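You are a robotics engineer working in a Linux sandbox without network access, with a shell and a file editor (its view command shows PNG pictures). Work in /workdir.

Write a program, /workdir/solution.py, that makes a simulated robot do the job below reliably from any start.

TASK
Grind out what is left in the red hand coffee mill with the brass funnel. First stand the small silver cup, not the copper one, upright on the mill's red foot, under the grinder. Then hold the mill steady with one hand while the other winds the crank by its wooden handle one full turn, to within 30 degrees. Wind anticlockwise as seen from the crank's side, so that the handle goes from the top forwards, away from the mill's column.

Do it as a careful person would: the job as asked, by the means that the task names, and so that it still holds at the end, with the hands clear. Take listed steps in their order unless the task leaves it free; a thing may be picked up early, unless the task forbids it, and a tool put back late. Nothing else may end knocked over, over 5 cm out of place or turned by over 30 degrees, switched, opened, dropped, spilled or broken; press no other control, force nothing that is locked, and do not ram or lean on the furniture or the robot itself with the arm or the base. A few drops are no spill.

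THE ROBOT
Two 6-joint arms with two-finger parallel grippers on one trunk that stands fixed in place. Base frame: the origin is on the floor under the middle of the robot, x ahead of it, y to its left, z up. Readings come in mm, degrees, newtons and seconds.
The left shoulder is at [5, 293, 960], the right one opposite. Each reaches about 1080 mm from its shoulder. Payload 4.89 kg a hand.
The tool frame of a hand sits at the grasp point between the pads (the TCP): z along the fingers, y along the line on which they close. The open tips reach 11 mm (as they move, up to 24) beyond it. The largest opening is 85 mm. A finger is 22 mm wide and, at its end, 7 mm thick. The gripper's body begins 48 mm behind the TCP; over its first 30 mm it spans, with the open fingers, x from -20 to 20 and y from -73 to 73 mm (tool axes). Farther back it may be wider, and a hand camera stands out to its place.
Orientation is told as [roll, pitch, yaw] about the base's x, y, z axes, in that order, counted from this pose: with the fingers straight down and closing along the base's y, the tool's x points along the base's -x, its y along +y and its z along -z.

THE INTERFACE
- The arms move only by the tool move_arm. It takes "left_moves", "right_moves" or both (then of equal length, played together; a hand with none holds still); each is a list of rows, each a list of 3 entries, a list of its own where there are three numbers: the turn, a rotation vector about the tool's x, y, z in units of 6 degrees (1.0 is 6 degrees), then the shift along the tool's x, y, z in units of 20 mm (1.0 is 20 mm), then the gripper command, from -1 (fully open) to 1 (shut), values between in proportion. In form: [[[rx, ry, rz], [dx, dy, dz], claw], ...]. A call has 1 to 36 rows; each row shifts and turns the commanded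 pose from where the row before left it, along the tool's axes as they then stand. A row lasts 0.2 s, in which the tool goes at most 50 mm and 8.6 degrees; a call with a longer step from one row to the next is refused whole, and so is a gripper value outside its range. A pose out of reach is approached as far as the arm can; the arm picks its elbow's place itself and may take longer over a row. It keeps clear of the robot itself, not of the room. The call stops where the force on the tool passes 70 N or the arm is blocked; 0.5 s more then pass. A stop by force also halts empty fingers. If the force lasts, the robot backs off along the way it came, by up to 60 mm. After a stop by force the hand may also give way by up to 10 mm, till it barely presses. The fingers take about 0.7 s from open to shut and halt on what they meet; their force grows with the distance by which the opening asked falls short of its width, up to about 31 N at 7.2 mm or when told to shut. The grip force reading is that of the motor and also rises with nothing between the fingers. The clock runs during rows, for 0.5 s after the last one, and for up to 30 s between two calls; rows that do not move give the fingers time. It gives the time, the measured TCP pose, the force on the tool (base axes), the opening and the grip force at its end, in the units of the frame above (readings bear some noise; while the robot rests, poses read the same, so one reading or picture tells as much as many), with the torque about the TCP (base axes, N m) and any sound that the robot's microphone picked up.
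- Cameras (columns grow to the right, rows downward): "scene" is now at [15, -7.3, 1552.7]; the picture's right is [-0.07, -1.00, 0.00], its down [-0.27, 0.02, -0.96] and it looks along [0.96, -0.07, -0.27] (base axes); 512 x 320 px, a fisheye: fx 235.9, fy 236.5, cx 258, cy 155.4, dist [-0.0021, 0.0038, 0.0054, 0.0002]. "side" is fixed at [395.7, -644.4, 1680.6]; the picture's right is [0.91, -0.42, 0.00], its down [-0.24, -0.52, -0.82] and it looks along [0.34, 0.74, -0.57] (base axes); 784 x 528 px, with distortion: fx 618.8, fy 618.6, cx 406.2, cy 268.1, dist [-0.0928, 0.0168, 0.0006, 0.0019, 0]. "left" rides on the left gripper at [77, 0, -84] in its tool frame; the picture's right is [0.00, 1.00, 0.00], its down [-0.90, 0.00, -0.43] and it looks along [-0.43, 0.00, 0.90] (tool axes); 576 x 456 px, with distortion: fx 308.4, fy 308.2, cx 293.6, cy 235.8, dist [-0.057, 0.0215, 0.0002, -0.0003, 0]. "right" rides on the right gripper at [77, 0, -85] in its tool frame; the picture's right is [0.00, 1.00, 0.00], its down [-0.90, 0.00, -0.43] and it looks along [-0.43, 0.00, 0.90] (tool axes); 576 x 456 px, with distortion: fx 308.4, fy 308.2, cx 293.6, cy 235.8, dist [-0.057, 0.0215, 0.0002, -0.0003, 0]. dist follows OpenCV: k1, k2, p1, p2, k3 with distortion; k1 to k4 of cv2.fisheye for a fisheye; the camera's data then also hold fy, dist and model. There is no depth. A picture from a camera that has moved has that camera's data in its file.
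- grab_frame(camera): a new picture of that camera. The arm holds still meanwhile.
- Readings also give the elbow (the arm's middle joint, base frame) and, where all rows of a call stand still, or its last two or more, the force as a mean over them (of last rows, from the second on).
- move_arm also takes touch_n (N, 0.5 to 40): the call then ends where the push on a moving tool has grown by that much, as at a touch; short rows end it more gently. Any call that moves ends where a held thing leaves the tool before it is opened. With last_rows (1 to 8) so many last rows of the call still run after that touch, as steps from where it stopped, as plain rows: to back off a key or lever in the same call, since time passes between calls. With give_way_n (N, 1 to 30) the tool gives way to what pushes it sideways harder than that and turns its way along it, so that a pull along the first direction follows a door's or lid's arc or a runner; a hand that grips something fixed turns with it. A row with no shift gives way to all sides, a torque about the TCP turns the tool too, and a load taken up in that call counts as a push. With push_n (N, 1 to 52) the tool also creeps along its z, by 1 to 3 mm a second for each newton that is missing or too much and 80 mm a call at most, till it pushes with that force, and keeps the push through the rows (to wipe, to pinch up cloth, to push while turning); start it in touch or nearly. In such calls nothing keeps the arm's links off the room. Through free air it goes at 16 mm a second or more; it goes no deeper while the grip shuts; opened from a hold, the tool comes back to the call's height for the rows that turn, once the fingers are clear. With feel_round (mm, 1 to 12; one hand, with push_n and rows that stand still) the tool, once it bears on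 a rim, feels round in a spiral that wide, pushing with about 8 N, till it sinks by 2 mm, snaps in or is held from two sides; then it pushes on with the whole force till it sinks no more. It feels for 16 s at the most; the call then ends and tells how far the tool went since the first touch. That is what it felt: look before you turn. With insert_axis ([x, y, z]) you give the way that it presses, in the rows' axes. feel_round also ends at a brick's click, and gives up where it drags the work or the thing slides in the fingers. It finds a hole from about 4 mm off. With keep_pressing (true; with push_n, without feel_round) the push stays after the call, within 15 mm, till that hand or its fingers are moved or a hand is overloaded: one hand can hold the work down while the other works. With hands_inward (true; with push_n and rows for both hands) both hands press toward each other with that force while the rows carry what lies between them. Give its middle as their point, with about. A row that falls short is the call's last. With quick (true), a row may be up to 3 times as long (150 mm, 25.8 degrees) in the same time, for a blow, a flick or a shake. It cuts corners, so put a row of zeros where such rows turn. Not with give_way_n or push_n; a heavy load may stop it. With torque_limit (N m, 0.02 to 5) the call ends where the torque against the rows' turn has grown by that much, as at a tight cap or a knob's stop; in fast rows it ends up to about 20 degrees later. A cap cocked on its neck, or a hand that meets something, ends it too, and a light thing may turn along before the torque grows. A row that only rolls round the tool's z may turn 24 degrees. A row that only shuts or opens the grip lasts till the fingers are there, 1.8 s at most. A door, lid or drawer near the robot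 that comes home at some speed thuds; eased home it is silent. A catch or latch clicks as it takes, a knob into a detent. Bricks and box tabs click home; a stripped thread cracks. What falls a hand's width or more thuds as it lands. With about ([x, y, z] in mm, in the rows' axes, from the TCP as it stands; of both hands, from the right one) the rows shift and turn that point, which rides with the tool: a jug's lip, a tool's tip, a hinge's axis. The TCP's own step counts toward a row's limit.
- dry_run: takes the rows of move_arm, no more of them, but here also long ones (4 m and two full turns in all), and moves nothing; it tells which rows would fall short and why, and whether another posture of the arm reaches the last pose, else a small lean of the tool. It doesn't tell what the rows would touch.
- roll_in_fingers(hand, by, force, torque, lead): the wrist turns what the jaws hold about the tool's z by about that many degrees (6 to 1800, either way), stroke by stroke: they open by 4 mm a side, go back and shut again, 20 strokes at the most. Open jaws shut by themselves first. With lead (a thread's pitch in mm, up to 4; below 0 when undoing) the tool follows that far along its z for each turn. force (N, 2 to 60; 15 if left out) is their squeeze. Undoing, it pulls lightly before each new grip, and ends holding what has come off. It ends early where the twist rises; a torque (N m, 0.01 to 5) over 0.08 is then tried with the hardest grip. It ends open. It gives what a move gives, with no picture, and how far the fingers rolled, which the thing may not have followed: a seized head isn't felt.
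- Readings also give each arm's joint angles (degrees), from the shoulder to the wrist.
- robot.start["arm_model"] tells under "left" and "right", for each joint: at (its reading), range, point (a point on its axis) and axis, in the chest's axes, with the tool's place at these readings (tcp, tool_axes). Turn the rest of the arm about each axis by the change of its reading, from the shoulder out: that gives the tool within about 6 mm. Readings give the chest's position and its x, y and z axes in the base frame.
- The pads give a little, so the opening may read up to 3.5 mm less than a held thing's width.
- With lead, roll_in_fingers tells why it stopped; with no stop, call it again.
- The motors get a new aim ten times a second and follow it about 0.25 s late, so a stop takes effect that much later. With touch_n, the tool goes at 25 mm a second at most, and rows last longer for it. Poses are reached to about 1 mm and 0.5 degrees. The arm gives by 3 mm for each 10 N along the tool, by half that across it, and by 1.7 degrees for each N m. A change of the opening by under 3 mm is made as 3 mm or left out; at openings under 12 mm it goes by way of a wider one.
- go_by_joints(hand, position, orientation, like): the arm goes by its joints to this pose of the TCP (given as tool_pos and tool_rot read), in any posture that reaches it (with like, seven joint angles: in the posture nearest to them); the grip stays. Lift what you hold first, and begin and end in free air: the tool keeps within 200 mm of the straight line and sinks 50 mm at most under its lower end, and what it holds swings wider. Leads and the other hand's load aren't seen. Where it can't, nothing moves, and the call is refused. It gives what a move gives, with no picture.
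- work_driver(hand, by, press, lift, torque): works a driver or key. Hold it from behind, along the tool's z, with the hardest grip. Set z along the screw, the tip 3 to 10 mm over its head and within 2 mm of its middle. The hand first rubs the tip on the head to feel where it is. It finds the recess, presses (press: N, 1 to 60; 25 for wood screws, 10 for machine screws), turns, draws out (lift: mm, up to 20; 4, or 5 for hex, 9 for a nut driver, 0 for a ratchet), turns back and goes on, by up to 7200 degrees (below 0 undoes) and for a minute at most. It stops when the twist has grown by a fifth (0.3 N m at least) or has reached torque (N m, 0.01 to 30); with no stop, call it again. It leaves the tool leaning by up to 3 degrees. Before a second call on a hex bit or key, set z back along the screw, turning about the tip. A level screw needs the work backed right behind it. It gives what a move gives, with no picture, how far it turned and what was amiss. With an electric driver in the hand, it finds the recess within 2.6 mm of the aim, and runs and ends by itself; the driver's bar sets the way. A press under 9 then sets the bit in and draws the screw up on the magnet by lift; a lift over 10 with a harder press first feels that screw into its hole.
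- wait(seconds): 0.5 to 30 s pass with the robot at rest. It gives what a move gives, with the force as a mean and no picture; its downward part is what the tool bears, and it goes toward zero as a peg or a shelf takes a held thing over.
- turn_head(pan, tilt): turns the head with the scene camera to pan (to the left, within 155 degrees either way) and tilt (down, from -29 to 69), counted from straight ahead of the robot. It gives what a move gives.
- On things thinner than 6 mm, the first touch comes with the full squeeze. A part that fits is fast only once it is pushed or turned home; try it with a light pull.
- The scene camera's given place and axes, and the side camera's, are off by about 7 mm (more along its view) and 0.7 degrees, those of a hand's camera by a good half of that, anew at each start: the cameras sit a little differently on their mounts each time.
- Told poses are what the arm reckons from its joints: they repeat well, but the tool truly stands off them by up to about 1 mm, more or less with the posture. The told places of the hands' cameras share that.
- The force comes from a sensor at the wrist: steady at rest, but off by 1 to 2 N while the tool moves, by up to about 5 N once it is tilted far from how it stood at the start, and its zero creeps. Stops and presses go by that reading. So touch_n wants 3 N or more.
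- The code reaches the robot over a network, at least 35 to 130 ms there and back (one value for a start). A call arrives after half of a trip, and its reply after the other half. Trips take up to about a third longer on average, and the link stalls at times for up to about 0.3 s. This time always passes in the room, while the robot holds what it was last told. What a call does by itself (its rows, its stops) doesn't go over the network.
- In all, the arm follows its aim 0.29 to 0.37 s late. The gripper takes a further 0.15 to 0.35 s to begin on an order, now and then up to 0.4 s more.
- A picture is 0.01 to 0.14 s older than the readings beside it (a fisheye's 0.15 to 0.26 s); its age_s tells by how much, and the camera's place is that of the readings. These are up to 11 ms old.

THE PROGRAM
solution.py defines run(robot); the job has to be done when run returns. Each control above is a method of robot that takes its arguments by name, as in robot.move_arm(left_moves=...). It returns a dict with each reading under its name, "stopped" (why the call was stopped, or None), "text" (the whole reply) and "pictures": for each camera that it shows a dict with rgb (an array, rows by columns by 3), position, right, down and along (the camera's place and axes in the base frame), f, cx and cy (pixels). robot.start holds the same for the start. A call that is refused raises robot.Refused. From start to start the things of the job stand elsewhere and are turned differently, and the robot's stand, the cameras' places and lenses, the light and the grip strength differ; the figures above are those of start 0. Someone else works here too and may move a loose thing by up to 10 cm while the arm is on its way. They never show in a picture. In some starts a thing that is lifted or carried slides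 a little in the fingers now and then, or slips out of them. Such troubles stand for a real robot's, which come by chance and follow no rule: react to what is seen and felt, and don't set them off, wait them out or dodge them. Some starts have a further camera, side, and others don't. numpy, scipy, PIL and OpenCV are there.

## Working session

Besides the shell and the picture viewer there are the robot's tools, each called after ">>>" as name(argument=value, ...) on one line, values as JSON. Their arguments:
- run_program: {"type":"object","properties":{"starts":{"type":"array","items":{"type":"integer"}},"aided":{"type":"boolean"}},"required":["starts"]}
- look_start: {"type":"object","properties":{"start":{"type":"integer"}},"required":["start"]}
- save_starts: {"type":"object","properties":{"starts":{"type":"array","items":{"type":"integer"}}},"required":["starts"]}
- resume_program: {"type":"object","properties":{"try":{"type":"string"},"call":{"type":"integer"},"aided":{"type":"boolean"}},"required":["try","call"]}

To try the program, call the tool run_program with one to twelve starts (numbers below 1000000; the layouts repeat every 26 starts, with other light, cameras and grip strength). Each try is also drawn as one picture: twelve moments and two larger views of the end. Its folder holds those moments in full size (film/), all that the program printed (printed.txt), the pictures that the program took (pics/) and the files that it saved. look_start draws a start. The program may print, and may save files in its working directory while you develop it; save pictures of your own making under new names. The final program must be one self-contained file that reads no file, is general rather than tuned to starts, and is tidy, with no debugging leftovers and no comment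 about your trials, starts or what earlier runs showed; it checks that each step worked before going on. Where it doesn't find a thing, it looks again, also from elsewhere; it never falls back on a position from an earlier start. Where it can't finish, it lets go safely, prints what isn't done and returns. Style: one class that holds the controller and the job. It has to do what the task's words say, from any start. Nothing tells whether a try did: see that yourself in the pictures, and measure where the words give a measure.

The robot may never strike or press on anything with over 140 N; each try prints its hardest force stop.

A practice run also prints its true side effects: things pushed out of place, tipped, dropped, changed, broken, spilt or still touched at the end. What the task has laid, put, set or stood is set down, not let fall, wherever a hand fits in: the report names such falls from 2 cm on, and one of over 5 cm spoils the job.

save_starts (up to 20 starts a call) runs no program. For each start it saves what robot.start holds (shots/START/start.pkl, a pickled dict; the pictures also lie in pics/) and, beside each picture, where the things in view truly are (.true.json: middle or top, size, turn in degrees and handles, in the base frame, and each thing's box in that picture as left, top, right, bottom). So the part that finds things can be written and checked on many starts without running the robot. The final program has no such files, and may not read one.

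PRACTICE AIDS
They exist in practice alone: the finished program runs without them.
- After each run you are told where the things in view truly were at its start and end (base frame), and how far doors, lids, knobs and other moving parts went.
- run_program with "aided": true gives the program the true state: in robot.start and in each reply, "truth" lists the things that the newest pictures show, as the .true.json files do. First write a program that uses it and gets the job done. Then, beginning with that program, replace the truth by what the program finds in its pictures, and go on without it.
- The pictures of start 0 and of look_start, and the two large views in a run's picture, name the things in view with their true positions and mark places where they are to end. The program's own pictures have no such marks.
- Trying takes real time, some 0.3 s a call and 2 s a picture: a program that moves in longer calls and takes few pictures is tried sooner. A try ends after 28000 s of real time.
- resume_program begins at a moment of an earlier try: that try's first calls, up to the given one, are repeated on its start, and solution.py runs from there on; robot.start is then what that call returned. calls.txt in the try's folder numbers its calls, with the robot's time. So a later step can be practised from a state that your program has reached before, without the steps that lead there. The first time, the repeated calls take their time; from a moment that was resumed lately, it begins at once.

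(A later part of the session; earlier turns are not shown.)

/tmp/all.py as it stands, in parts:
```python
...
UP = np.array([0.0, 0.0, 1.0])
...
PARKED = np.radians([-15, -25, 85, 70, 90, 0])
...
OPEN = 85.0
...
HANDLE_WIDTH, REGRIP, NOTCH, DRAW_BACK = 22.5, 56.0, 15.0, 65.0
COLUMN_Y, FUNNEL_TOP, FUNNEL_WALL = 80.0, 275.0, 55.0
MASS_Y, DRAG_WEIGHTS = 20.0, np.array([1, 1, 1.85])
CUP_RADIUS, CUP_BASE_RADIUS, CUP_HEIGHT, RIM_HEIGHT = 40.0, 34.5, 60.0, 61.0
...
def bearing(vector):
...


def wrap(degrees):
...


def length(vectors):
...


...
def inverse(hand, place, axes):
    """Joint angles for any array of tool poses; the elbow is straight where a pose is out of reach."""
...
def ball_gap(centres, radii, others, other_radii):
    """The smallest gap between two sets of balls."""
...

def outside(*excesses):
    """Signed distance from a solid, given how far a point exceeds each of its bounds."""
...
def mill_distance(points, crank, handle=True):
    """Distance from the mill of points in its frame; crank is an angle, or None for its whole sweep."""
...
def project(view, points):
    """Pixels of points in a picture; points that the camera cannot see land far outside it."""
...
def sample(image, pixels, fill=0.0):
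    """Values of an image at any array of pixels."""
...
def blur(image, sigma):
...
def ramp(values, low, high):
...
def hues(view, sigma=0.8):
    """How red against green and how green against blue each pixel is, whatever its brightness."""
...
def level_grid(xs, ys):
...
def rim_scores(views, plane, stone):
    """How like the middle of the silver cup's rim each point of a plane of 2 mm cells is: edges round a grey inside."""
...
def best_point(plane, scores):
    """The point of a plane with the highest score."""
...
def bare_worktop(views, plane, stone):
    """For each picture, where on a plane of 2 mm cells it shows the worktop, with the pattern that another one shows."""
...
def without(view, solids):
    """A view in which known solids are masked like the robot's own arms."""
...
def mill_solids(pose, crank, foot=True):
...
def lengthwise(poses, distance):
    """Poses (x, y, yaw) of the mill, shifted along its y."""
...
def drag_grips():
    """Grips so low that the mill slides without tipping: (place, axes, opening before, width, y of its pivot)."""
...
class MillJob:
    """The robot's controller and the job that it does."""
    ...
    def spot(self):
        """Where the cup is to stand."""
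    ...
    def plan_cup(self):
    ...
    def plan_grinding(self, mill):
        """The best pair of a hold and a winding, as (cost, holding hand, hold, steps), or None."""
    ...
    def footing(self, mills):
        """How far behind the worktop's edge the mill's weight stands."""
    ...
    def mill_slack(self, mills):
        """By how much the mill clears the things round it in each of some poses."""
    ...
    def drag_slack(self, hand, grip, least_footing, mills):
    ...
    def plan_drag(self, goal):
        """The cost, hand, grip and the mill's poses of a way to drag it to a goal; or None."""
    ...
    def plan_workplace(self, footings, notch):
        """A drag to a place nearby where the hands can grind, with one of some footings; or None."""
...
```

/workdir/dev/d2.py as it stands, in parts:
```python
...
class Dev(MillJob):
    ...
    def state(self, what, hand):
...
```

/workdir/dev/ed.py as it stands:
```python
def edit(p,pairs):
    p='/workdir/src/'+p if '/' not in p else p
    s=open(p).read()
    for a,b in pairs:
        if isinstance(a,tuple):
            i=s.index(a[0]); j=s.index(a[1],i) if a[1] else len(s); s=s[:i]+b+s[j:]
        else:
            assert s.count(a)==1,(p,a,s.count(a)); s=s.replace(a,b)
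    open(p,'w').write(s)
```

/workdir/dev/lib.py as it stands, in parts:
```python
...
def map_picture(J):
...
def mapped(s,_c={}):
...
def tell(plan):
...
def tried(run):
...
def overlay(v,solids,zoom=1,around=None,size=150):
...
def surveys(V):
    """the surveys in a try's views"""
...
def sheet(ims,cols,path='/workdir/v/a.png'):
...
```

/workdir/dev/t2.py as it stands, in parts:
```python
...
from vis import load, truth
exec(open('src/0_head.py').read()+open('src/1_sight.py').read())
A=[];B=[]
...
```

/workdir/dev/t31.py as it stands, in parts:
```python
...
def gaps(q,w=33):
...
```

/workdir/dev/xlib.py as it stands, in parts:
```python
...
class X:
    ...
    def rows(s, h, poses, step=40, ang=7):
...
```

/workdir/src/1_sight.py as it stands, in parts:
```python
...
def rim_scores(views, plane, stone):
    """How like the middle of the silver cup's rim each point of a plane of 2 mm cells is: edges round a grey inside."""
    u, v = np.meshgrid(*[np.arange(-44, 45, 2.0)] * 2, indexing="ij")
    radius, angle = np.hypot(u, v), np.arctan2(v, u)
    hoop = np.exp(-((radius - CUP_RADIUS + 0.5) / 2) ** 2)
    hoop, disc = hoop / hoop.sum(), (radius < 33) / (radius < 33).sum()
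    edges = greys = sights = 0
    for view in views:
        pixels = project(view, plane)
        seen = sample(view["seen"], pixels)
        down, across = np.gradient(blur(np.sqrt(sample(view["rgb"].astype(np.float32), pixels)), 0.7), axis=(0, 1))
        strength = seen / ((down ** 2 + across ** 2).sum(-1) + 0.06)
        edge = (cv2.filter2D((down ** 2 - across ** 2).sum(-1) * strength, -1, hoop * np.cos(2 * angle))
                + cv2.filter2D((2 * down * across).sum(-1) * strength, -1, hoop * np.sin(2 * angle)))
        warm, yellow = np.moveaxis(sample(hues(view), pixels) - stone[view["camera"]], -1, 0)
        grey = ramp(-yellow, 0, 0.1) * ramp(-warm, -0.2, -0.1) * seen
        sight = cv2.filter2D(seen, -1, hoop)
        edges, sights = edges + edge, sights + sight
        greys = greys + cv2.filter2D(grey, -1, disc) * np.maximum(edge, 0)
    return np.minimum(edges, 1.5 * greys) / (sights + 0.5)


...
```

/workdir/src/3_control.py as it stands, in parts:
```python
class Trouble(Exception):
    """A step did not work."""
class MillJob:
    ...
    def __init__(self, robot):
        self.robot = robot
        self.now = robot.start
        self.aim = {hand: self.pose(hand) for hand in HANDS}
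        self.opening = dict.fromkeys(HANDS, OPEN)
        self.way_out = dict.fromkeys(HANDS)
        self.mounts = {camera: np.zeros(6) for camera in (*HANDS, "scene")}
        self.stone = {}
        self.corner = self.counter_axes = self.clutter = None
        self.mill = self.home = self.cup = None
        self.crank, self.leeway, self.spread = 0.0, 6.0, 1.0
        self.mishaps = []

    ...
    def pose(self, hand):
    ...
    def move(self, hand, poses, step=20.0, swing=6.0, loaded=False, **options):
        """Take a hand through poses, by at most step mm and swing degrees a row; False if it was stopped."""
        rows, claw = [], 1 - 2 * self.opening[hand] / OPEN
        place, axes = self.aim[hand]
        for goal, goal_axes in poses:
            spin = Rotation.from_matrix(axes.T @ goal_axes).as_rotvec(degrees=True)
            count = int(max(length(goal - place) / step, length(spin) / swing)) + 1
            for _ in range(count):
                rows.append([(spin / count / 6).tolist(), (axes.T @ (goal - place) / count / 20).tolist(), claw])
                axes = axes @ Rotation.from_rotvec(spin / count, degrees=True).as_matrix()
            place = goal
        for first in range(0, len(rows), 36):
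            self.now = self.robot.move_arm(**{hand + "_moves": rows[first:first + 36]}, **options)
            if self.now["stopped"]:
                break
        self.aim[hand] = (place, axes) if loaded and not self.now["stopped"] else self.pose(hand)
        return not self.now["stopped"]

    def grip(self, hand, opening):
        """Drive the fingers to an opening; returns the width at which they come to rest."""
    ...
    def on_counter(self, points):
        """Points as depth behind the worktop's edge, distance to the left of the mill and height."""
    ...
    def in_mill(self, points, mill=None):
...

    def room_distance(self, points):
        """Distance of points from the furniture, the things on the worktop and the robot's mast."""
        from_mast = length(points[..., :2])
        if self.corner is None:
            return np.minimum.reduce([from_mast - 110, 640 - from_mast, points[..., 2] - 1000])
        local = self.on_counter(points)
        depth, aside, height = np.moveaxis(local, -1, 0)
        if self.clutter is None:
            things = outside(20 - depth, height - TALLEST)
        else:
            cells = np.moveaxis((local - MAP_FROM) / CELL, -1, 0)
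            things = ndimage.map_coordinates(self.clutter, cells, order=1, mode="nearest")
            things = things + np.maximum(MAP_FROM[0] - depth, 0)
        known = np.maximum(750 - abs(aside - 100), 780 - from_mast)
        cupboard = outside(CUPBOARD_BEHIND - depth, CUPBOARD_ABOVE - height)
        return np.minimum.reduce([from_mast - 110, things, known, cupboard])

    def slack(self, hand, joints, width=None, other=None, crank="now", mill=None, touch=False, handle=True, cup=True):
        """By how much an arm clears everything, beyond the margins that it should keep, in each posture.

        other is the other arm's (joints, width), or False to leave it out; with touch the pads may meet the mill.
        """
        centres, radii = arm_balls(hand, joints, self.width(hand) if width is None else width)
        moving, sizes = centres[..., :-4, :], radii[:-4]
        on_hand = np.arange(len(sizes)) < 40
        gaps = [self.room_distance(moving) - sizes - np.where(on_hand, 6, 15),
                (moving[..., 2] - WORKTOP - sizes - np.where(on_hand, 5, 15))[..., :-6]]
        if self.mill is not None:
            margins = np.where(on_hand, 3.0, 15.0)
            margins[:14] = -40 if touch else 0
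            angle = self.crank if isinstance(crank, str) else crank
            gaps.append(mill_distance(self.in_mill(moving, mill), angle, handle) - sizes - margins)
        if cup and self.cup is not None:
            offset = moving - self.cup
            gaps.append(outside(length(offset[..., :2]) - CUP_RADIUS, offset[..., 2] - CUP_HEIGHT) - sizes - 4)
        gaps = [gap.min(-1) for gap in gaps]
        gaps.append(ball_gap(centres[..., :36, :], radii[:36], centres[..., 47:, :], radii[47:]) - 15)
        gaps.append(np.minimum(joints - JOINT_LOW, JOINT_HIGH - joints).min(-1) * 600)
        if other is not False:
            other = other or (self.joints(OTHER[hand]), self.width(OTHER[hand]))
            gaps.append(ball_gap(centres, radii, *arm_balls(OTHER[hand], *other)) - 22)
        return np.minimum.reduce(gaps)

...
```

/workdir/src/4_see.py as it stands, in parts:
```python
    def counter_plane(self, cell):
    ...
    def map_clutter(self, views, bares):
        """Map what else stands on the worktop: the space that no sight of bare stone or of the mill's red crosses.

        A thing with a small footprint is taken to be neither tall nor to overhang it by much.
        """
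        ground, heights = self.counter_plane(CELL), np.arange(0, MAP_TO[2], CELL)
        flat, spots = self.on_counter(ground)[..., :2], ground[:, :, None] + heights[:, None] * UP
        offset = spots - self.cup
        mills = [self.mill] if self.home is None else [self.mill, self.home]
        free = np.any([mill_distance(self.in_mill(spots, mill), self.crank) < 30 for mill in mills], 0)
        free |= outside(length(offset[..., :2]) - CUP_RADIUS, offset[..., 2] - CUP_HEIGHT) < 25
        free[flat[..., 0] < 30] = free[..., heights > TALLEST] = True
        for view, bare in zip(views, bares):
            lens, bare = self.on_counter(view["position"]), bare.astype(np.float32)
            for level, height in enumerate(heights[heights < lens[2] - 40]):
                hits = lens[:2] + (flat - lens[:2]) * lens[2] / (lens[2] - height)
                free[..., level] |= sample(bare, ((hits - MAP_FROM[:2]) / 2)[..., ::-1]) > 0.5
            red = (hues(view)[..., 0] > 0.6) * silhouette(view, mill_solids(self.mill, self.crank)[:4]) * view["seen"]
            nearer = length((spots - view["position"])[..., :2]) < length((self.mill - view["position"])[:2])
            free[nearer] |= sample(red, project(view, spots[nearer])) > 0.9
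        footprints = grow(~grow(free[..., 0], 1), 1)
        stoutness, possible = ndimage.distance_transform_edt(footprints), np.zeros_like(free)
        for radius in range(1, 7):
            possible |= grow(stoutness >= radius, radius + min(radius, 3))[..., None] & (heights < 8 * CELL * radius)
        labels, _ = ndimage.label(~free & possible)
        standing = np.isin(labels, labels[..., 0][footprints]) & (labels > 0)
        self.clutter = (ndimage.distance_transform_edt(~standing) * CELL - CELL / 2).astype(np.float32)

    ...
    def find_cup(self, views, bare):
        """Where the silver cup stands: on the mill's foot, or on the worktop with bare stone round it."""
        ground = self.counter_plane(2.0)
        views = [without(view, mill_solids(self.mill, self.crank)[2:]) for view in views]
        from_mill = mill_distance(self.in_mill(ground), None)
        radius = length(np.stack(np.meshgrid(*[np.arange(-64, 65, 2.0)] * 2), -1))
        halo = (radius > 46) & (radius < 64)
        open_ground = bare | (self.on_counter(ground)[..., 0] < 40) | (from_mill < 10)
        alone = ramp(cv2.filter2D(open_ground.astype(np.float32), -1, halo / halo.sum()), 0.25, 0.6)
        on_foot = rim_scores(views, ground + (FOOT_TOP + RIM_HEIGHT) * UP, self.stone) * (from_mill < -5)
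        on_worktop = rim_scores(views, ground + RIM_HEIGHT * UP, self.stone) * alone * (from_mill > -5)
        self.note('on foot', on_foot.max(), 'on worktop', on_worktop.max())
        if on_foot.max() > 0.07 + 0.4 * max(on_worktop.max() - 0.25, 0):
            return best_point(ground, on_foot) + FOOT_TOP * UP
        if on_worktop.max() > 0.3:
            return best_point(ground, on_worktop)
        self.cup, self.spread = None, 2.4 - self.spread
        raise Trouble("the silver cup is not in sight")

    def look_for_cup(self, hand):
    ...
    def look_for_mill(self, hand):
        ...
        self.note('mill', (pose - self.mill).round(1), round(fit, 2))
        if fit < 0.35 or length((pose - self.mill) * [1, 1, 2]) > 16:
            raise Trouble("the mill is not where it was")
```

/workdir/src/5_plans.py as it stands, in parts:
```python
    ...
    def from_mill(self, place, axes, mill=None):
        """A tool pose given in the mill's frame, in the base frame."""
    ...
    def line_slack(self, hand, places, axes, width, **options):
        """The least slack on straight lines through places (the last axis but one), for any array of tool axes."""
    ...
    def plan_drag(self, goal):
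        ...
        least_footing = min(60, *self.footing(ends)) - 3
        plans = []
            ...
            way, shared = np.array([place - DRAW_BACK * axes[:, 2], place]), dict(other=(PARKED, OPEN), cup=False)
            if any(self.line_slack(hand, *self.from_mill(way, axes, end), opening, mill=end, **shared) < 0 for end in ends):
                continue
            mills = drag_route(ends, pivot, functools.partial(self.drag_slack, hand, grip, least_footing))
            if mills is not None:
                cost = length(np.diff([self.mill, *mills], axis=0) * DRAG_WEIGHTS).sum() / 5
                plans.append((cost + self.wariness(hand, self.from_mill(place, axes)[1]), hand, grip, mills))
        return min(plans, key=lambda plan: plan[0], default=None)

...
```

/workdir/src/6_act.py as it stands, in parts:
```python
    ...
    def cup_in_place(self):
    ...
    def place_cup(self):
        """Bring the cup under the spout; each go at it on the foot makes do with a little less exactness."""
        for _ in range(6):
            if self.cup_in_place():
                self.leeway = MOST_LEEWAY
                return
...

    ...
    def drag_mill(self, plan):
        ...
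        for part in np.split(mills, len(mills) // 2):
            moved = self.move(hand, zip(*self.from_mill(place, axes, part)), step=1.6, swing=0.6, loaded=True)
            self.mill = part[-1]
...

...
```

```bash
cd /workdir && python - <<'E'
exec(open('dev/ed.py').read())
edit('3_control.py',[
("""        for first in range(0, len(rows), 36):
            self.now = self.robot.move_arm(**{hand + "_moves": rows[first:first + 36]}, **options)
            if self.now["stopped"]:
                break
        self.aim[hand] = (place, axes) if loaded and not self.now["stopped"] else self.pose(hand)
        return not self.now["stopped"]
""","""        for first in range(0, len(rows), 36):
            self.now = self.robot.move_arm(**{hand + "_moves": rows[first:first + 36]}, **options)
            if self.now["stopped"] or "out of reach" in self.now["text"]:
                self.aim[hand] = self.pose(hand)
                return False
        self.aim[hand] = (place, axes) if loaded else self.pose(hand)
        return True
"""),
("""        gaps.append(ball_gap(centres[..., :36, :], radii[:36], centres[..., 47:, :], radii[47:]) - 15)
""","""        gaps.append(ball_gap(centres[..., :34, :], radii[:34], centres[..., 44:, :], radii[44:]) - 23)
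"""),
("self.crank, self.leeway, self.spread = 0.0, 6.0, 1.0","self.crank, self.leeway, self.spread, self.least_fit = 0.0, 6.0, 1.0, 0.35"),
])
edit('4_see.py',[
("""        if fit < 0.35 or length((pose - self.mill) * [1, 1, 2]) > 16:
""","""        if fit < self.least_fit or length((pose - self.mill) * [1, 1, 2]) > 16:
            self.least_fit *= 0.8
"""),
("""        views = [without(view, mill_solids(self.mill, self.crank)[2:]) for view in views]
""","""        solids = mill_solids(self.mill, self.crank)
        views = [without(view, solids[1 if self.in_mill(view["position"])[1] > COLUMN_Y else 2:]) for view in views]
"""),
])
edit('5_plans.py',[
("""            if any(self.line_slack(hand, *self.from_mill(way, axes, end), opening, mill=end, **shared) < 0 for end in ends):
                continue
""","""            room = min(self.line_slack(hand, *self.from_mill(way, axes, end), opening, mill=end, **shared) for end in ends)
            if room < -6:
                continue
"""),
("""                cost = length(np.diff([self.mill, *mills], axis=0) * DRAG_WEIGHTS).sum() / 5
""","""                cost = length(np.diff([self.mill, *mills], axis=0) * DRAG_WEIGHTS).sum() / 5 + 30 * max(-room, 0)
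"""),
])
edit('6_act.py',[("step=1.6, swing=0.6, loaded=True","step=1.1, swing=0.45, loaded=True")])
E
cat > dev/t32.py <<'E'
exec(open('/workdir/dev/lib.py').read())
for run in sys.argv[1:]:
  J,V=tried(run); print('\n==',run)
  for S,M in zip(surveys(V),J.maps):
    J.corner,J.counter_axes,_,J.mill,C=M; J.crank=0.
    B=bare_worktop(S[1:],J.counter_plane(2.0),J.stone)
    try: print(J.in_mill(J.find_cup(S,np.any(B,0))).round(), J.in_mill(C).round())
    except Trouble as e: print(e)
E
python dev/t32.py 023_start4 023_start5 023_start0 023_start15
```

```text
== 023_start4
on foot 0.0 on worktop 0.55 | [213. -89.   0.] [213. -89.   0.]
on foot 0.11 on worktop 0.23 | [-4.  1. 14.] [-4.  2. 14.]
on foot 0.09 on worktop 0.24 | [-3.  1. 14.] [-4.  1. 14.]
on foot 0.31 on worktop 0.2 | [-2. -8. 14.] [-3. -7. 14.]
on foot 0.29 on worktop 0.2 | [-3. -8. 14.] [-3. -7. 14.]

== 023_start5
on foot 0.02 on worktop 0.49 | [ 345. -141.    0.] [ 345. -141.    0.]
on foot 0.11 on worktop 0.24 | [-2.  7. 14.] [-1.  7. 14.]
on foot 0.12 on worktop 0.22 | [-2.  6. 14.] [-1.  6. 14.]
on foot 0.11 on worktop 0.23 | [-1.  5. 14.] [-2.  6. 14.]
on foot 0.26 on worktop 0.2 | [-3. -8. 14.] [-3. -8. 14.]

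== 023_start0
on foot 0.03 on worktop 0.57 | [-455.  -92.    0.] [-455.  -92.    0.]
on foot 0.41 on worktop 0.34 | [ 5. -0. 14.] [ 5. -0. 14.]
on foot 0.42 on worktop 0.35 | [ 5.  0. 14.] [ 5.  0. 14.]
on foot 0.41 on worktop 0.34 | [ 2. -1. 14.] [ 2. -1. 14.]

== 023_start15
on foot 0.02 on worktop 0.62 | [-219. -127.    0.] [-219. -127.    0.]
on foot 0.3 on worktop 0.21 | [-0.  2. 14.] [-0.  2. 14.]
on foot 0.3 on worktop 0.21 | [-0.  1. 14.] [-0.  1. 14.]
on foot 0.33 on worktop 0.24 | [ 0.  5. 14.] [ 0.  5. 14.]
```

```bash
cd /workdir && cat > dev/t33.py <<'E'
exec(open('/workdir/dev/lib.py').read())
J,V=tried('023_start4'); S=surveys(V)[2]; J.corner,J.counter_axes,_,J.mill,C=J.maps[2]; J.crank=0.
solids=mill_solids(J.mill,0.)
ims=[]
span=np.arange(-100,101,2.); plane=level_grid(span,span)*[1,1,0]+C+RIM_HEIGHT*UP
for v in S:
    w=without(v, solids[1 if J.in_mill(v["position"])[1] > COLUMN_Y else 2:])
    sc=rim_scores([w],plane,J.stone)[48:53,48:53].max()
    im=overlay(dict(w,rgb=(w['rgb']*(0.5+0.5*w['seen'][...,None])).astype(np.uint8)),[],3,C+40*UP,130).copy()
    cv2.putText(im,'%.2f'%sc,(5,20),0,.7,(255,255,0),2); ims.append(im)
sheet(ims,4)
E
python dev/t33.py
```

```text
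Traceback (most recent call last):
  File "/workdir/dev/t33.py", line 10, in <module>
    cv2.putText(im,'%.2f'%sc,(5,20),0,.7,(255,255,0),2); ims.append(im)
    ~~~~~~~~~~~^^^^^^^^^^^^^^^^^^^^^^^^^^^^^^^^^^^^^^^^
cv2.error: OpenCV(4.12.0) :-1: error: (-5:Bad argument) in function 'putText'
> Overload resolution failed:
>  - Layout of the output array img is incompatible with cv::Mat
>  - Expected Ptr<cv::UMat> for argument 'img'
```

View /workdir/v/a.png

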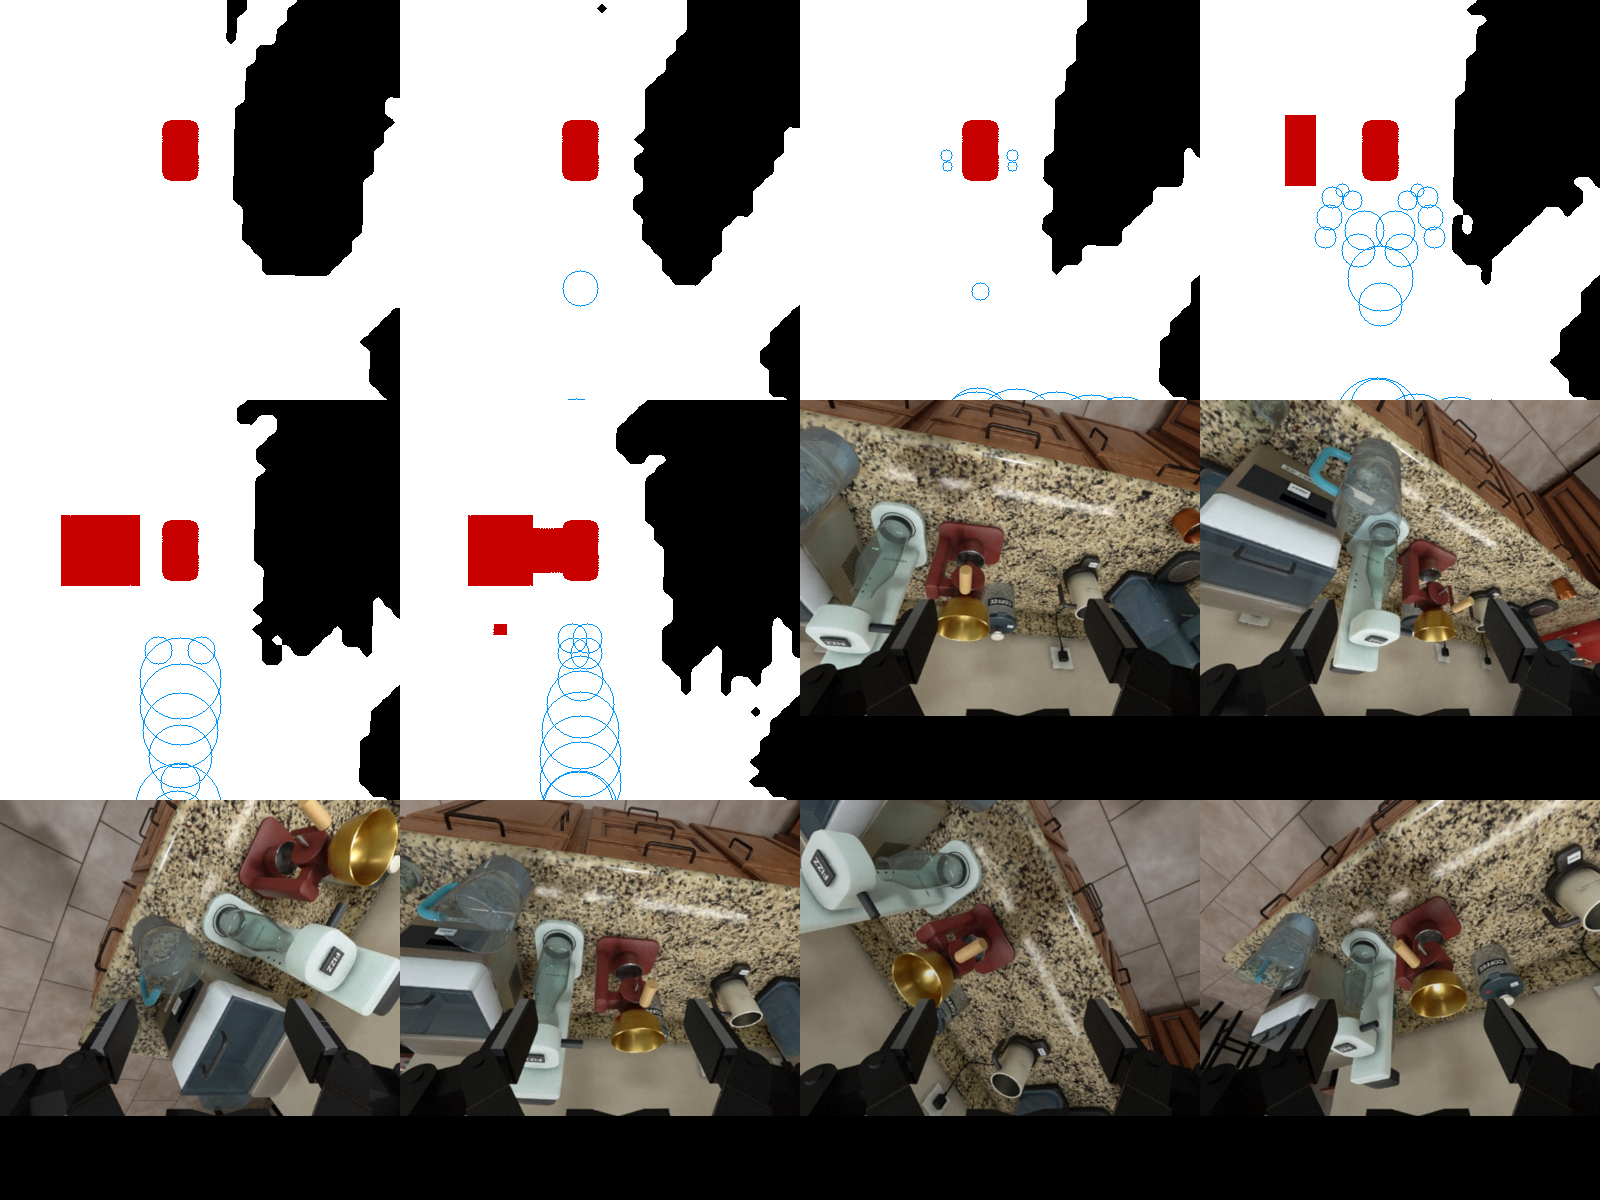

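```bash
cd /workdir && sed -i 's/,130).copy()/,130); im=np.ascontiguousarray(np.pad(im,((0,260-im.shape[0]),(0,260-im.shape[1]),(0,0))))/' dev/t33.py && python dev/t33.py && echo ok
```

```text
ok
```

View /workdir/v/a.png

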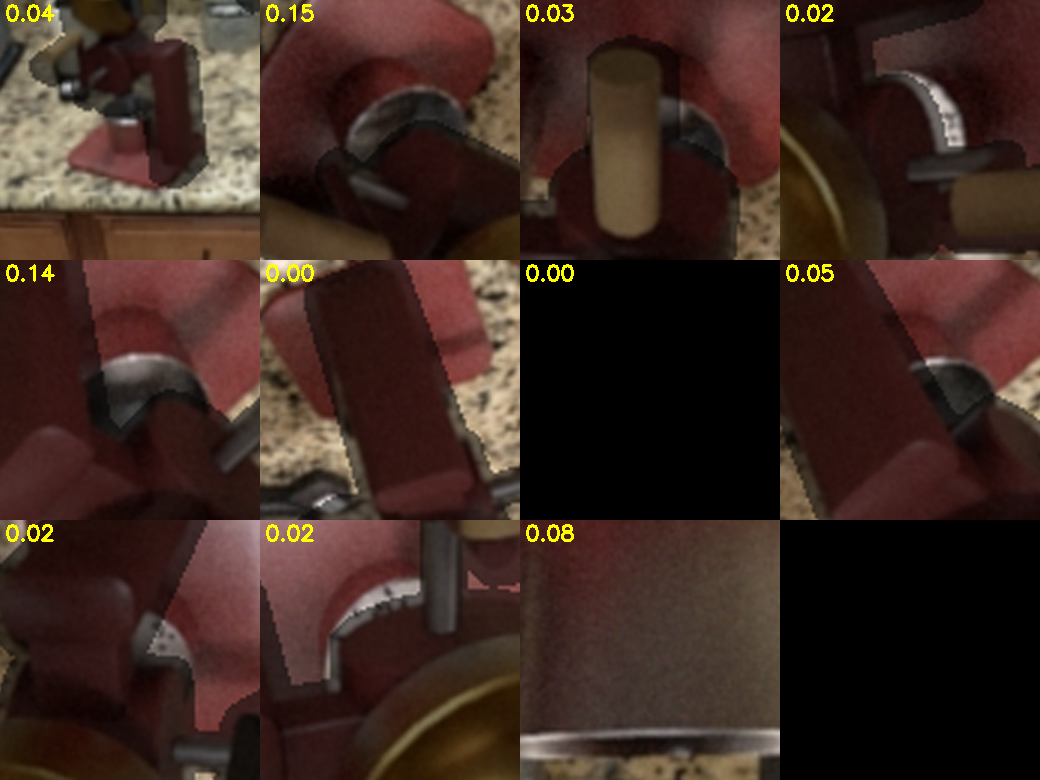

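```bash
cd /workdir && cat > dev/t34.py <<'E'
exec(open('/workdir/dev/lib.py').read())
def rim2(views, plane, stone, floor):
    u, v = np.meshgrid(*[np.arange(-44, 45, 2.0)] * 2, indexing="ij")
    radius, angle = np.hypot(u, v), np.arctan2(v, u)
    hoop = np.exp(-((radius - CUP_RADIUS + 0.5) / 2) ** 2)
    hoop, disc = hoop / hoop.sum(), (radius < floor[1]) / (radius < floor[1]).sum()
    edges = greys = sights = 0
    for view in views:
        pixels = project(view, plane)
        seen = sample(view["seen"], pixels)
        down, across = np.gradient(blur(np.sqrt(sample(view["rgb"].astype(np.float32), pixels)), 0.7), axis=(0, 1))
        strength = seen / ((down ** 2 + across ** 2).sum(-1) + 0.06)
        edge = (cv2.filter2D((down ** 2 - across ** 2).sum(-1) * strength, -1, hoop * np.cos(2 * angle))
                + cv2.filter2D((2 * down * across).sum(-1) * strength, -1, hoop * np.sin(2 * angle)))
        warm, yellow = np.moveaxis(sample(hues(view), pixels) - stone[view["camera"]], -1, 0)
        grey = ramp(-yellow, 0, 0.1) * ramp(-warm, -0.2, -0.1) * seen
        sight = cv2.filter2D(seen, -1, hoop)
        edges, sights = edges + edge, sights + sight
        greys = greys + cv2.filter2D(grey, -1, disc) / np.maximum(cv2.filter2D(seen,-1,disc),floor[0]) * np.maximum(edge, 0)
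    return np.minimum(edges, 1.5 * greys) / (sights + 0.5)
R=[]
for run in sorted(glob.glob('runs/0*_start*/state.pkl')):
  if int(run[5:8])<17 or run[5:8]=='020': continue
  J,V=tried(run.split('/')[1])
  for k,(S,M) in enumerate(zip(surveys(V),J.maps)):
    if k>2: break
    J.corner,J.counter_axes,_,J.mill,C=M; solids=mill_solids(J.mill,0.)
    W=[without(v, solids[1 if J.in_mill(v["position"])[1] > COLUMN_Y else 2:]) for v in S]
    span=np.arange(-180,181,2.); g=level_grid(span,span)+J.mill*[1,1,0]; on=mill_distance(J.in_mill(g),None)<-5
    r=[(rim2(W,g+75*UP,J.stone,f)*on).max() for f in ((1,33),(0.3,33),(0.15,33),(0.15,37))]
    R.append((C[2]>920,run.split('/')[1],k,np.round(r,2)))
for t in (False,True):
    X=sorted([r for r in R if r[0]==t],key=lambda r:r[3][2]*(1 if t else -1))
    for x in X[:10]: print(*x)
E
time python dev/t34.py
```

```text
False 017_start25 1 [0.33 0.62 0.62 0.62]
False 017_start25 2 [0.35 0.62 0.62 0.62]
False 017_start15 2 [0.38 0.61 0.61 0.61]
False 017_start2 1 [0.31 0.57 0.61 0.61]
False 017_start2 2 [0.31 0.56 0.61 0.61]
False 017_start15 1 [0.38 0.6  0.6  0.6 ]
False 017_start0 1 [0.43 0.57 0.57 0.57]
False 017_start0 2 [0.43 0.57 0.57 0.57]
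False 019_start0 1 [0.02 0.06 0.11 0.13]
False 019_start0 0 [0.03 0.05 0.1  0.11]
True 018_start27 2 [0.21 0.21 0.21 0.21]
True 023_start5 1 [0.11 0.25 0.28 0.32]
True 023_start4 2 [0.1  0.26 0.31 0.36]
True 023_start5 2 [0.12 0.3  0.34 0.38]
True 023_start4 1 [0.11 0.32 0.38 0.45]
True 019_start15 2 [0.19 0.35 0.39 0.44]
True 018_start45 1 [0.31 0.48 0.48 0.48]
True 019_start4 1 [0.2  0.43 0.48 0.5 ]
True 018_start43 1 [0.27 0.44 0.49 0.54]
True 018_start43 2 [0.29 0.46 0.52 0.56]
real	1m2.814s
user	0m58.856s
sys	0m1.215s
```

```bash
cd /workdir && python - <<'E'
exec(open('dev/ed.py').read())
edit('1_sight.py',[("""        greys = greys + cv2.filter2D(grey, -1, disc) * np.maximum(edge, 0)
""","""        inside = cv2.filter2D(grey, -1, disc) / np.maximum(cv2.filter2D(seen, -1, disc), 0.3)
        greys = greys + inside * np.maximum(edge, 0)
""")])
edit('4_see.py',[("if on_foot.max() > 0.07 + 0.4 * max(on_worktop.max() - 0.25, 0):","if on_foot.max() > 0.13 + 0.3 * max(on_worktop.max() - 0.3, 0):")])
E
cat > dev/t35.py <<'E'
exec(open('/workdir/dev/lib.py').read())
N=[]
MillJob.note=lambda s,*a: N.append(a)
for run in sorted(glob.glob('runs/0*_start*/state.pkl')):
  if int(run[5:8])<17 or run[5:8]=='020': continue
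  J,V=tried(run.split('/')[1]); print(run.split('/')[1],end=': ')
  for k,(S,M) in enumerate(zip(surveys(V),J.maps)):
    if k>1: break
    J.corner,J.counter_axes,_,J.mill,C=M; J.crank=0.
    B=bare_worktop(S[1:],J.counter_plane(2.0),J.stone)
    try: e=round(length(J.find_cup(S,np.any(B,0))-C))
    except Trouble: e='NONE'
    print('foot %.2f top %.2f err %s |'%(N[-1][1],N[-1][3],e),end=' ')
  print(flush=True)
E
time python dev/t35.py
```

```text
017_start0: foot 0.04 top 0.57 err 0 | foot 0.56 top 0.35 err 190 | 
017_start13: foot 0.04 top 0.62 err 0 | foot 0.60 top 0.26 err 1 | 
017_start15: foot 0.03 top 0.64 err 0 | foot 0.60 top 0.21 err 221 | 
017_start2: foot 0.03 top 0.56 err 0 | foot 0.57 top 0.23 err 373 | 
017_start20: foot 0.01 top 0.56 err 1 | foot 0.64 top 0.23 err 5 | 
017_start25: foot 0.04 top 0.50 err 0 | foot 0.61 top 0.22 err 257 | 
018_start27: foot 0.03 top 0.51 err 0 | foot 0.03 top 0.52 err 0 | 
018_start29: foot 0.03 top 0.51 err 0 | foot 0.04 top 0.54 err 0 | 
018_start32: foot 0.02 top 0.56 err 0 | foot 0.02 top 0.44 err 0 | 
018_start33: foot 0.01 top 0.58 err 0 | foot 0.61 top 0.26 err 1 | 
018_start34: foot 0.01 top 0.56 err 0 | foot 0.61 top 0.24 err 1 | 
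018_start37: foot 0.06 top 0.59 err 0 | foot 0.55 top 0.24 err 2 | 
018_start40: foot 0.03 top 0.53 err 0 | foot 0.03 top 0.55 err 0 | 
018_start42: foot 0.02 top 0.54 err 0 | foot 0.02 top 0.57 err 0 | 
018_start43: foot 0.03 top 0.60 err 0 | foot 0.44 top 0.24 err 1 | 
018_start44: foot 0.01 top 0.59 err 0 | foot 0.62 top 0.26 err 1 | 
018_start45: foot 0.03 top 0.58 err 0 | foot 0.49 top 0.27 err 1 | 
018_start47: foot 0.01 top 0.50 err 0 | foot 0.60 top 0.26 err 1 | 
019_start0: foot 0.05 top 0.58 err 0 | foot 0.06 top 0.58 err 0 | 
019_start10: foot 0.00 top 0.49 err 0 | foot 0.63 top 0.25 err 2 | 
019_start15: foot 0.02 top 0.61 err 0 | foot 0.02 top 0.48 err 0 | 
019_start27: foot 0.03 top 0.50 err 0 | foot 0.61 top 0.34 err 1 | 
019_start32: foot 0.03 top 0.56 err 0 | foot 0.58 top 0.21 err 1 | 
019_start4: foot 0.01 top 0.58 err 0 | foot 0.43 top 0.21 err 1 | 
019_start43: foot 0.04 top 0.60 err 0 | foot 0.54 top 0.26 err 2 | 
019_start5: foot 0.04 top 0.49 err 0 | foot 0.58 top 0.20 err 2 | 
023_start0: foot 0.05 top 0.57 err 0 | foot 0.61 top 0.34 err 1 | 
023_start15: foot 0.02 top 0.62 err 0 | foot 0.51 top 0.21 err 1 | 
023_start4: foot 0.00 top 0.55 err 0 | foot 0.32 top 0.23 err 0 | 
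023_start5: foot 0.04 top 0.49 err 0 | foot 0.25 top 0.24 err 2 | 
023_start9: foot 0.04 top 0.53 err 0 | foot 0.59 top 0.20 err 1 | 
real	4m12.703s
user	4m11.283s
sys	0m3.482s
```

```bash
cd /workdir && python - <<'E'
exec(open('dev/ed.py').read())
edit('4_see.py',[("""        if on_worktop.max() > 0.3:
            return best_point(ground, on_worktop)
        self.cup, self.spread = None, 2.4 - self.spread
        raise Trouble("the silver cup is not in sight")
""","""        return best_point(ground, on_worktop) if on_worktop.max() > 0.3 else None
"""),
('''"""Where the silver cup stands: on the mill's foot, or on the worktop with bare stone round it."""''','''"""Where the silver cup stands: on the mill's foot, or on the worktop with bare stone round it; or None."""'''),
("""        offset = spots - self.cup
""",""),
("""        free |= outside(length(offset[..., :2]) - CUP_RADIUS, offset[..., 2] - CUP_HEIGHT) < 25
""","""        if self.cup is not None:
            free |= self.cup_distance(spots) < 25
"""),
])
edit('3_control.py',[("""            offset = moving - self.cup
            gaps.append(outside(length(offset[..., :2]) - CUP_RADIUS, offset[..., 2] - CUP_HEIGHT) - sizes - 4)
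""","""            gaps.append(self.cup_distance(moving) - sizes - 4)
"""),
("""    def room_distance(self, points):
""","""    def cup_distance(self, points):
        offset = points - self.cup
        return outside(length(offset[..., :2]) - CUP_RADIUS, offset[..., 2] - CUP_HEIGHT)

    def room_distance(self, points):
""")])
edit('6_act.py',[("""        for _ in range(6):
            if self.cup_in_place():
""","""        if self.cup is None:
            self.spread = 2.4 - self.spread
            raise Trouble("the silver cup is not in sight")
        for _ in range(6):
            if self.cup_in_place():
""")])
E
cat > dev/t36.py <<'E'
exec(open('/workdir/dev/lib.py').read())
MillJob.note=lambda *a:0
def show_drag(J,d):
    if d is None: print('   NO DRAG'); return
    c,hand,grip,legs=d; z=grip[1][:,2]
    print('   ->',round(c),hand,grip[0],f"az{bearing(z):.0f} p{np.degrees(np.arcsin(-z[2])):.0f}",[ (*J.on_counter(m)[:2].round().astype(int).tolist(),round(wrap(m[2]-bearing(J.counter_axes[:,0])))) for m in [J.mill,*legs[7::8]]],flush=True)
for s in map(int,sys.argv[1:]):
  J=mapped(s); t=time.time(); p=J.plan_cup(); print('==',s,p and (p[0],p[1],float(p[2]),float(p[3]),round(length(p[4]-J.spot()))),end=' '); J.cup=J.spot()
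  g=J.plan_grinding(J.mill); print(tell(g),flush=True)
  if g is None:
    d=J.plan_workplace((55, 75, 100, 135, 185), 12) or J.plan_workplace((27, 35, 45), 4); show_drag(J,d)
    if d is None: continue
    home=J.mill; J.mill=d[3][-1]; J.cup=J.spot(); print('   ',tell(J.plan_grinding(J.mill))); show_drag(J,J.plan_drag(home)); print('   %.0fs'%(time.time()-t))
E
export OMP_NUM_THREADS=1 OPENBLAS_NUM_THREADS=1; (python dev/t36.py 9 0 1 2 3 6 7 8 10 11 12 13 > /tmp/a.txt 2>&1 &  python dev/t36.py 4 5 14 15 16 17 18 19 20 21 22 23 24 25 > /tmp/b.txt 2>&1; wait); cat /tmp/a.txt /tmp/b.txt
```

```text
== 9 ('right', 45.0, -80.0, -80.0, 46) NONE
   NO DRAG
== 0 ('left', 45.0, 10.0, 0.0, 36) NONE
   -> 71 left [  0. -24. 142.] az90 p12 [(125, 1, -91), (53, 2, -91), (90, 123, -151), (125, 17, -151)]
    81 left hold [-52. -18. 273.] az105 p65 w6 | * 0-60(ψ-150 β0) 60-180(ψ-150 β30) 180-300(ψ150 β30) 300-360(ψ150 β0) *
   -> 71 left [  0. -24. 142.] az90 p12 [(125, 17, -151), (90, 123, -151), (53, 2, -91), (125, 1, -91)]
   69s
== 1 ('left', 45.0, -70.0, -80.0, 36) 92 left hold [-12. -54. 274.] az165 p78 w6 | * 0-60(ψ-150 β0) 60-180(ψ-150 β30) 180-255(ψ135 β45) 255-360(ψ30 β45) *
== 2 ('left', 45.0, -40.0, -50.0, 46) 81 right hold [  0.  83. 168.] az-90 p65 w60 | * 0-105(ψ-135 β15) 105-180(ψ-150 β30) 180-300(ψ150 β30) 300-360(ψ150 β0) *
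== 3 ('left', 45.0, -70.0, -80.0, 36) 84 left hold [-11. -54. 273.] az165 p65 w6 | * 0-60(ψ-150 β0) 60-180(ψ-150 β30) 180-255(ψ150 β30) 255-360(ψ135 β15) *
== 6 ('left', 45.0, -70.0, -70.0, 46) 85 right hold [ 18.  52. 273.] az165 p65 w6 | * 0-120(ψ-135 β15) 120-180(ψ-150 β30) 180-300(ψ150 β30) 300-360(ψ150 β0) *
== 7 ('left', 45.0, 20.0, -50.0, 46) 84 right hold [ 29.  47. 274.] az150 p78 w6 | * 0-120(ψ-135 β15) 120-180(ψ-150 β30) 180-300(ψ150 β30) 300-360(ψ150 β0) *
== 8 ('left', 45.0, 0.0, -50.0, 36) 80 left hold [ 36. -42. 273.] az45 p65 w6 | * 0-120(ψ-135 β15) 120-240(ψ-180 β30) 240-360(ψ135 β15) *
== 10 ('left', 45.0, -10.0, -90.0, 36) 106 right hold [ 29.  47. 274.] az150 p78 w6 | * 0-60(ψ15 β60) 60-120(ψ-60 β60) 120-210(ψ-150 β60) 210-300(ψ150 β60) 300-360(ψ90 β60) *
== 11 ('right', 45.0, -40.0, -40.0, 46) 83 left hold [-35. -43. 272.] az135 p55 w6 | * 0-60(ψ-150 β0) 60-180(ψ-150 β30) 180-300(ψ150 β30) 300-360(ψ150 β0) *
== 12 ('left', 45.0, 30.0, -40.0, 46) 87 left hold [-36. -42. 273.] az135 p65 w6 | * 0-60(ψ-150 β0) 60-180(ψ-150 β30) 180-240(ψ150 β30) 240-360(ψ135 β15) *
== 13 ('left', 45.0, -30.0, -30.0, 36) 113 left hold [-35. -43. 272.] az135 p55 w6 | * 0-60(ψ-165 β-30) 60-135(ψ90 β-30) 135-195(ψ15 β-30) 195-255(ψ0 β-60) 255-315(ψ-45 β-60) 315-360(ψ-90 β-60) *
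== 4 ('right', 45.0, -80.0, -80.0, 56) NONE
   -> 94 right [ 17.  80. 100.] az180 p22 [(285, 3, 171), (305, 3, -171), (295, 81, -156), (196, 229, -156), (147, 228, 159), (107, 169, 159)]
    78 right hold [  0.  83. 110.] az-90 p15 w60 | * 0-120(ψ-120 β15) 120-240(ψ-180 β30) 240-300(ψ135 β15) 300-360(ψ135 β0) *
   -> 94 right [ 17.  80. 100.] az180 p22 [(107, 169, 159), (147, 228, 159), (196, 229, -156), (295, 81, -156), (305, 3, -171), (285, 3, 171)]
   20s
== 5 ('right', 36.0, -70.0, -120.0, 56) NONE
   -> 147 right [ 0. 83. 95.] az-90 p24 [(207, 8, 116), (253, 57, 71), (105, 156, 71), (113, 120, 176), (110, 310, 176), (84, 318, 152)]
    85 right hold [  0.  83. 168.] az-90 p25 w60 | * 0-120(ψ-120 β15) 120-240(ψ-180 β30) 240-300(ψ135 β15) 300-360(ψ135 β0) *
   -> 147 right [ 0. 83. 95.] az-90 p24 [(84, 318, 152), (110, 310, 176), (113, 120, 176), (105, 156, 71), (253, 57, 71), (207, 8, 116)]
   23s
== 14 ('left', 45.0, -10.0, -10.0, 36) 107 left hold [ 23. -50. 272.] az30 p55 w6 | * 0-75(ψ0 β60) 75-150(ψ-90 β60) 150-225(ψ-165 β60) 225-300(ψ150 β60) 300-360(ψ90 β60) *
== 15 ('left', 45.0, -30.0, -30.0, 36) NONE
   -> 62 left [  0. -24. 142.] az90 p22 [(169, -3, -118), (163, -16, -112), (44, 3, -112), (88, 61, -142), (123, -9, -142)]
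<string>:42: RuntimeWarning: invalid value encountered in arcsin
    92 left hold [-53. -14. 274.] az0 pnan w6 | * 0-120(ψ-150 β15) 120-240(ψ-180 β30) 240-360(ψ135 β15) *
   -> 62 left [  0. -24. 142.] az90 p22 [(123, -9, -142), (88, 61, -142), (44, 3, -112), (163, -16, -112), (169, -3, -118)]
   23s
== 16 ('left', 45.0, -40.0, -40.0, 36) 105 left hold [-44. -33. 271.] az120 p45 w6 | * 0-90(ψ165 β-30) 90-165(ψ45 β-30) 165-255(ψ-15 β-30) 255-360(ψ-30 β-15) *
== 17 ('left', 45.0, -30.0, -80.0, 36) 89 right hold [  0.  83. 168.] az-90 p65 w60 | * 0-105(ψ-30 β60) 105-195(ψ-150 β60) 195-300(ψ150 β30) 300-360(ψ150 β0) *
== 18 ('left', 45.0, -30.0, -50.0, 36) 84 left hold [ 55.  -5. 272.] az90 p55 w6 | * 0-120(ψ-135 β15) 120-240(ψ-180 β30) 240-360(ψ135 β15) *
== 19 ('left', 45.0, -70.0, -70.0, 46) 103 left hold [ 43.  34. 271.] az135 p45 w6 | * 0-60(ψ-150 β0) 60-180(ψ-150 β30) 180-240(ψ150 β30) 240-360(ψ150 β15) *
== 20 ('left', 45.0, -30.0, -30.0, 36) 132 left hold [-35. -43. 272.] az135 p55 w6 | * 0-45(ψ45 β60) 45-105(ψ-30 β60) 105-150(ψ-90 β60) 150-195(ψ-135 β75) 195-240(ψ-165 β75) 240-270(ψ165 β75) 270-315(ψ135 β75) 315-360(ψ90 β75) *
== 21 ('left', 45.0, -30.0, -50.0, 36) 82 left hold [-23. -50. 272.] az150 p55 w6 | * 0-120(ψ-135 β15) 120-240(ψ-180 β30) 240-360(ψ135 β15) *
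== 22 ('left', 45.0, 60.0, -30.0, 46) 83 left hold [-11. -54. 273.] az165 p65 w6 | * 0-60(ψ-150 β0) 60-180(ψ-150 β30) 180-255(ψ150 β30) 255-360(ψ135 β15) *
== 23 ('left', 45.0, -10.0, -80.0, 46) 73 right hold [  0.  83. 140.] az-90 p15 w60 | * 0-120(ψ-135 β15) 120-240(ψ-180 β30) 240-360(ψ135 β15) *
== 24 ('left', 45.0, -50.0, -50.0, 36) 96 left hold [-34. -43. 271.] az135 p45 w6 | * 0-45(ψ-150 β0) 45-120(ψ-150 β15) 120-240(ψ-180 β30) 240-360(ψ135 β15) *
== 25 ('left', 45.0, 10.0, -90.0, 46) 85 right hold [  0.  83. 140.] az-90 p15 w60 | * 0-105(ψ-90 β60) 105-255(ψ-180 β60) 255-360(ψ45 β45) *
```

```bash
cd /workdir && cat > dev/t22.py <<'E'
exec(open('/workdir/dev/lib.py').read())
J=mapped(9); J.cup=J.spot()
for d,a,dy in ((35,345,-4),(35,395,0),(28,320,-4)):
  p=J.corner+J.counter_axes@[d,a,0]; goal=lengthwise(np.array([p[0],p[1],J.mill[2]+dy]),-MASS_Y); ends=np.array([J.mill,goal])
  print('mill slack',J.mill_slack(ends),J.footing(ends))
  for g in drag_grips():
    place,axes,opening,_,pivot=g; way=np.array([place-DRAW_BACK*axes[:,2],place])
    s=[round(float(J.line_slack('right',*J.from_mill(way,axes,e),opening,mill=e,other=(PARKED,OPEN),cup=False))) for e in ends]
    if min(s)>-20: print(place,round(bearing(axes[:,2])),axes[2].round(2),s, J.drag_slack('right',g,24,ends).round(), np.degrees(inverse('right',*J.from_mill(place,axes,ends))).round().tolist())
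cv2.imwrite('v/a.png',cv2.resize(map_picture(J),None,fx=2,fy=2,interpolation=cv2.INTER_NEAREST)[...,::-1])
E
python dev/t22.py
```

```text
mill slack [10.55998421 -2.26706886] [270.44652011  35.        ]
mill slack [ 10.55998421 -19.        ] [270.44652011  35.        ]
mill slack [10.55998421 21.64056396] [270.44652011  28.        ]
```

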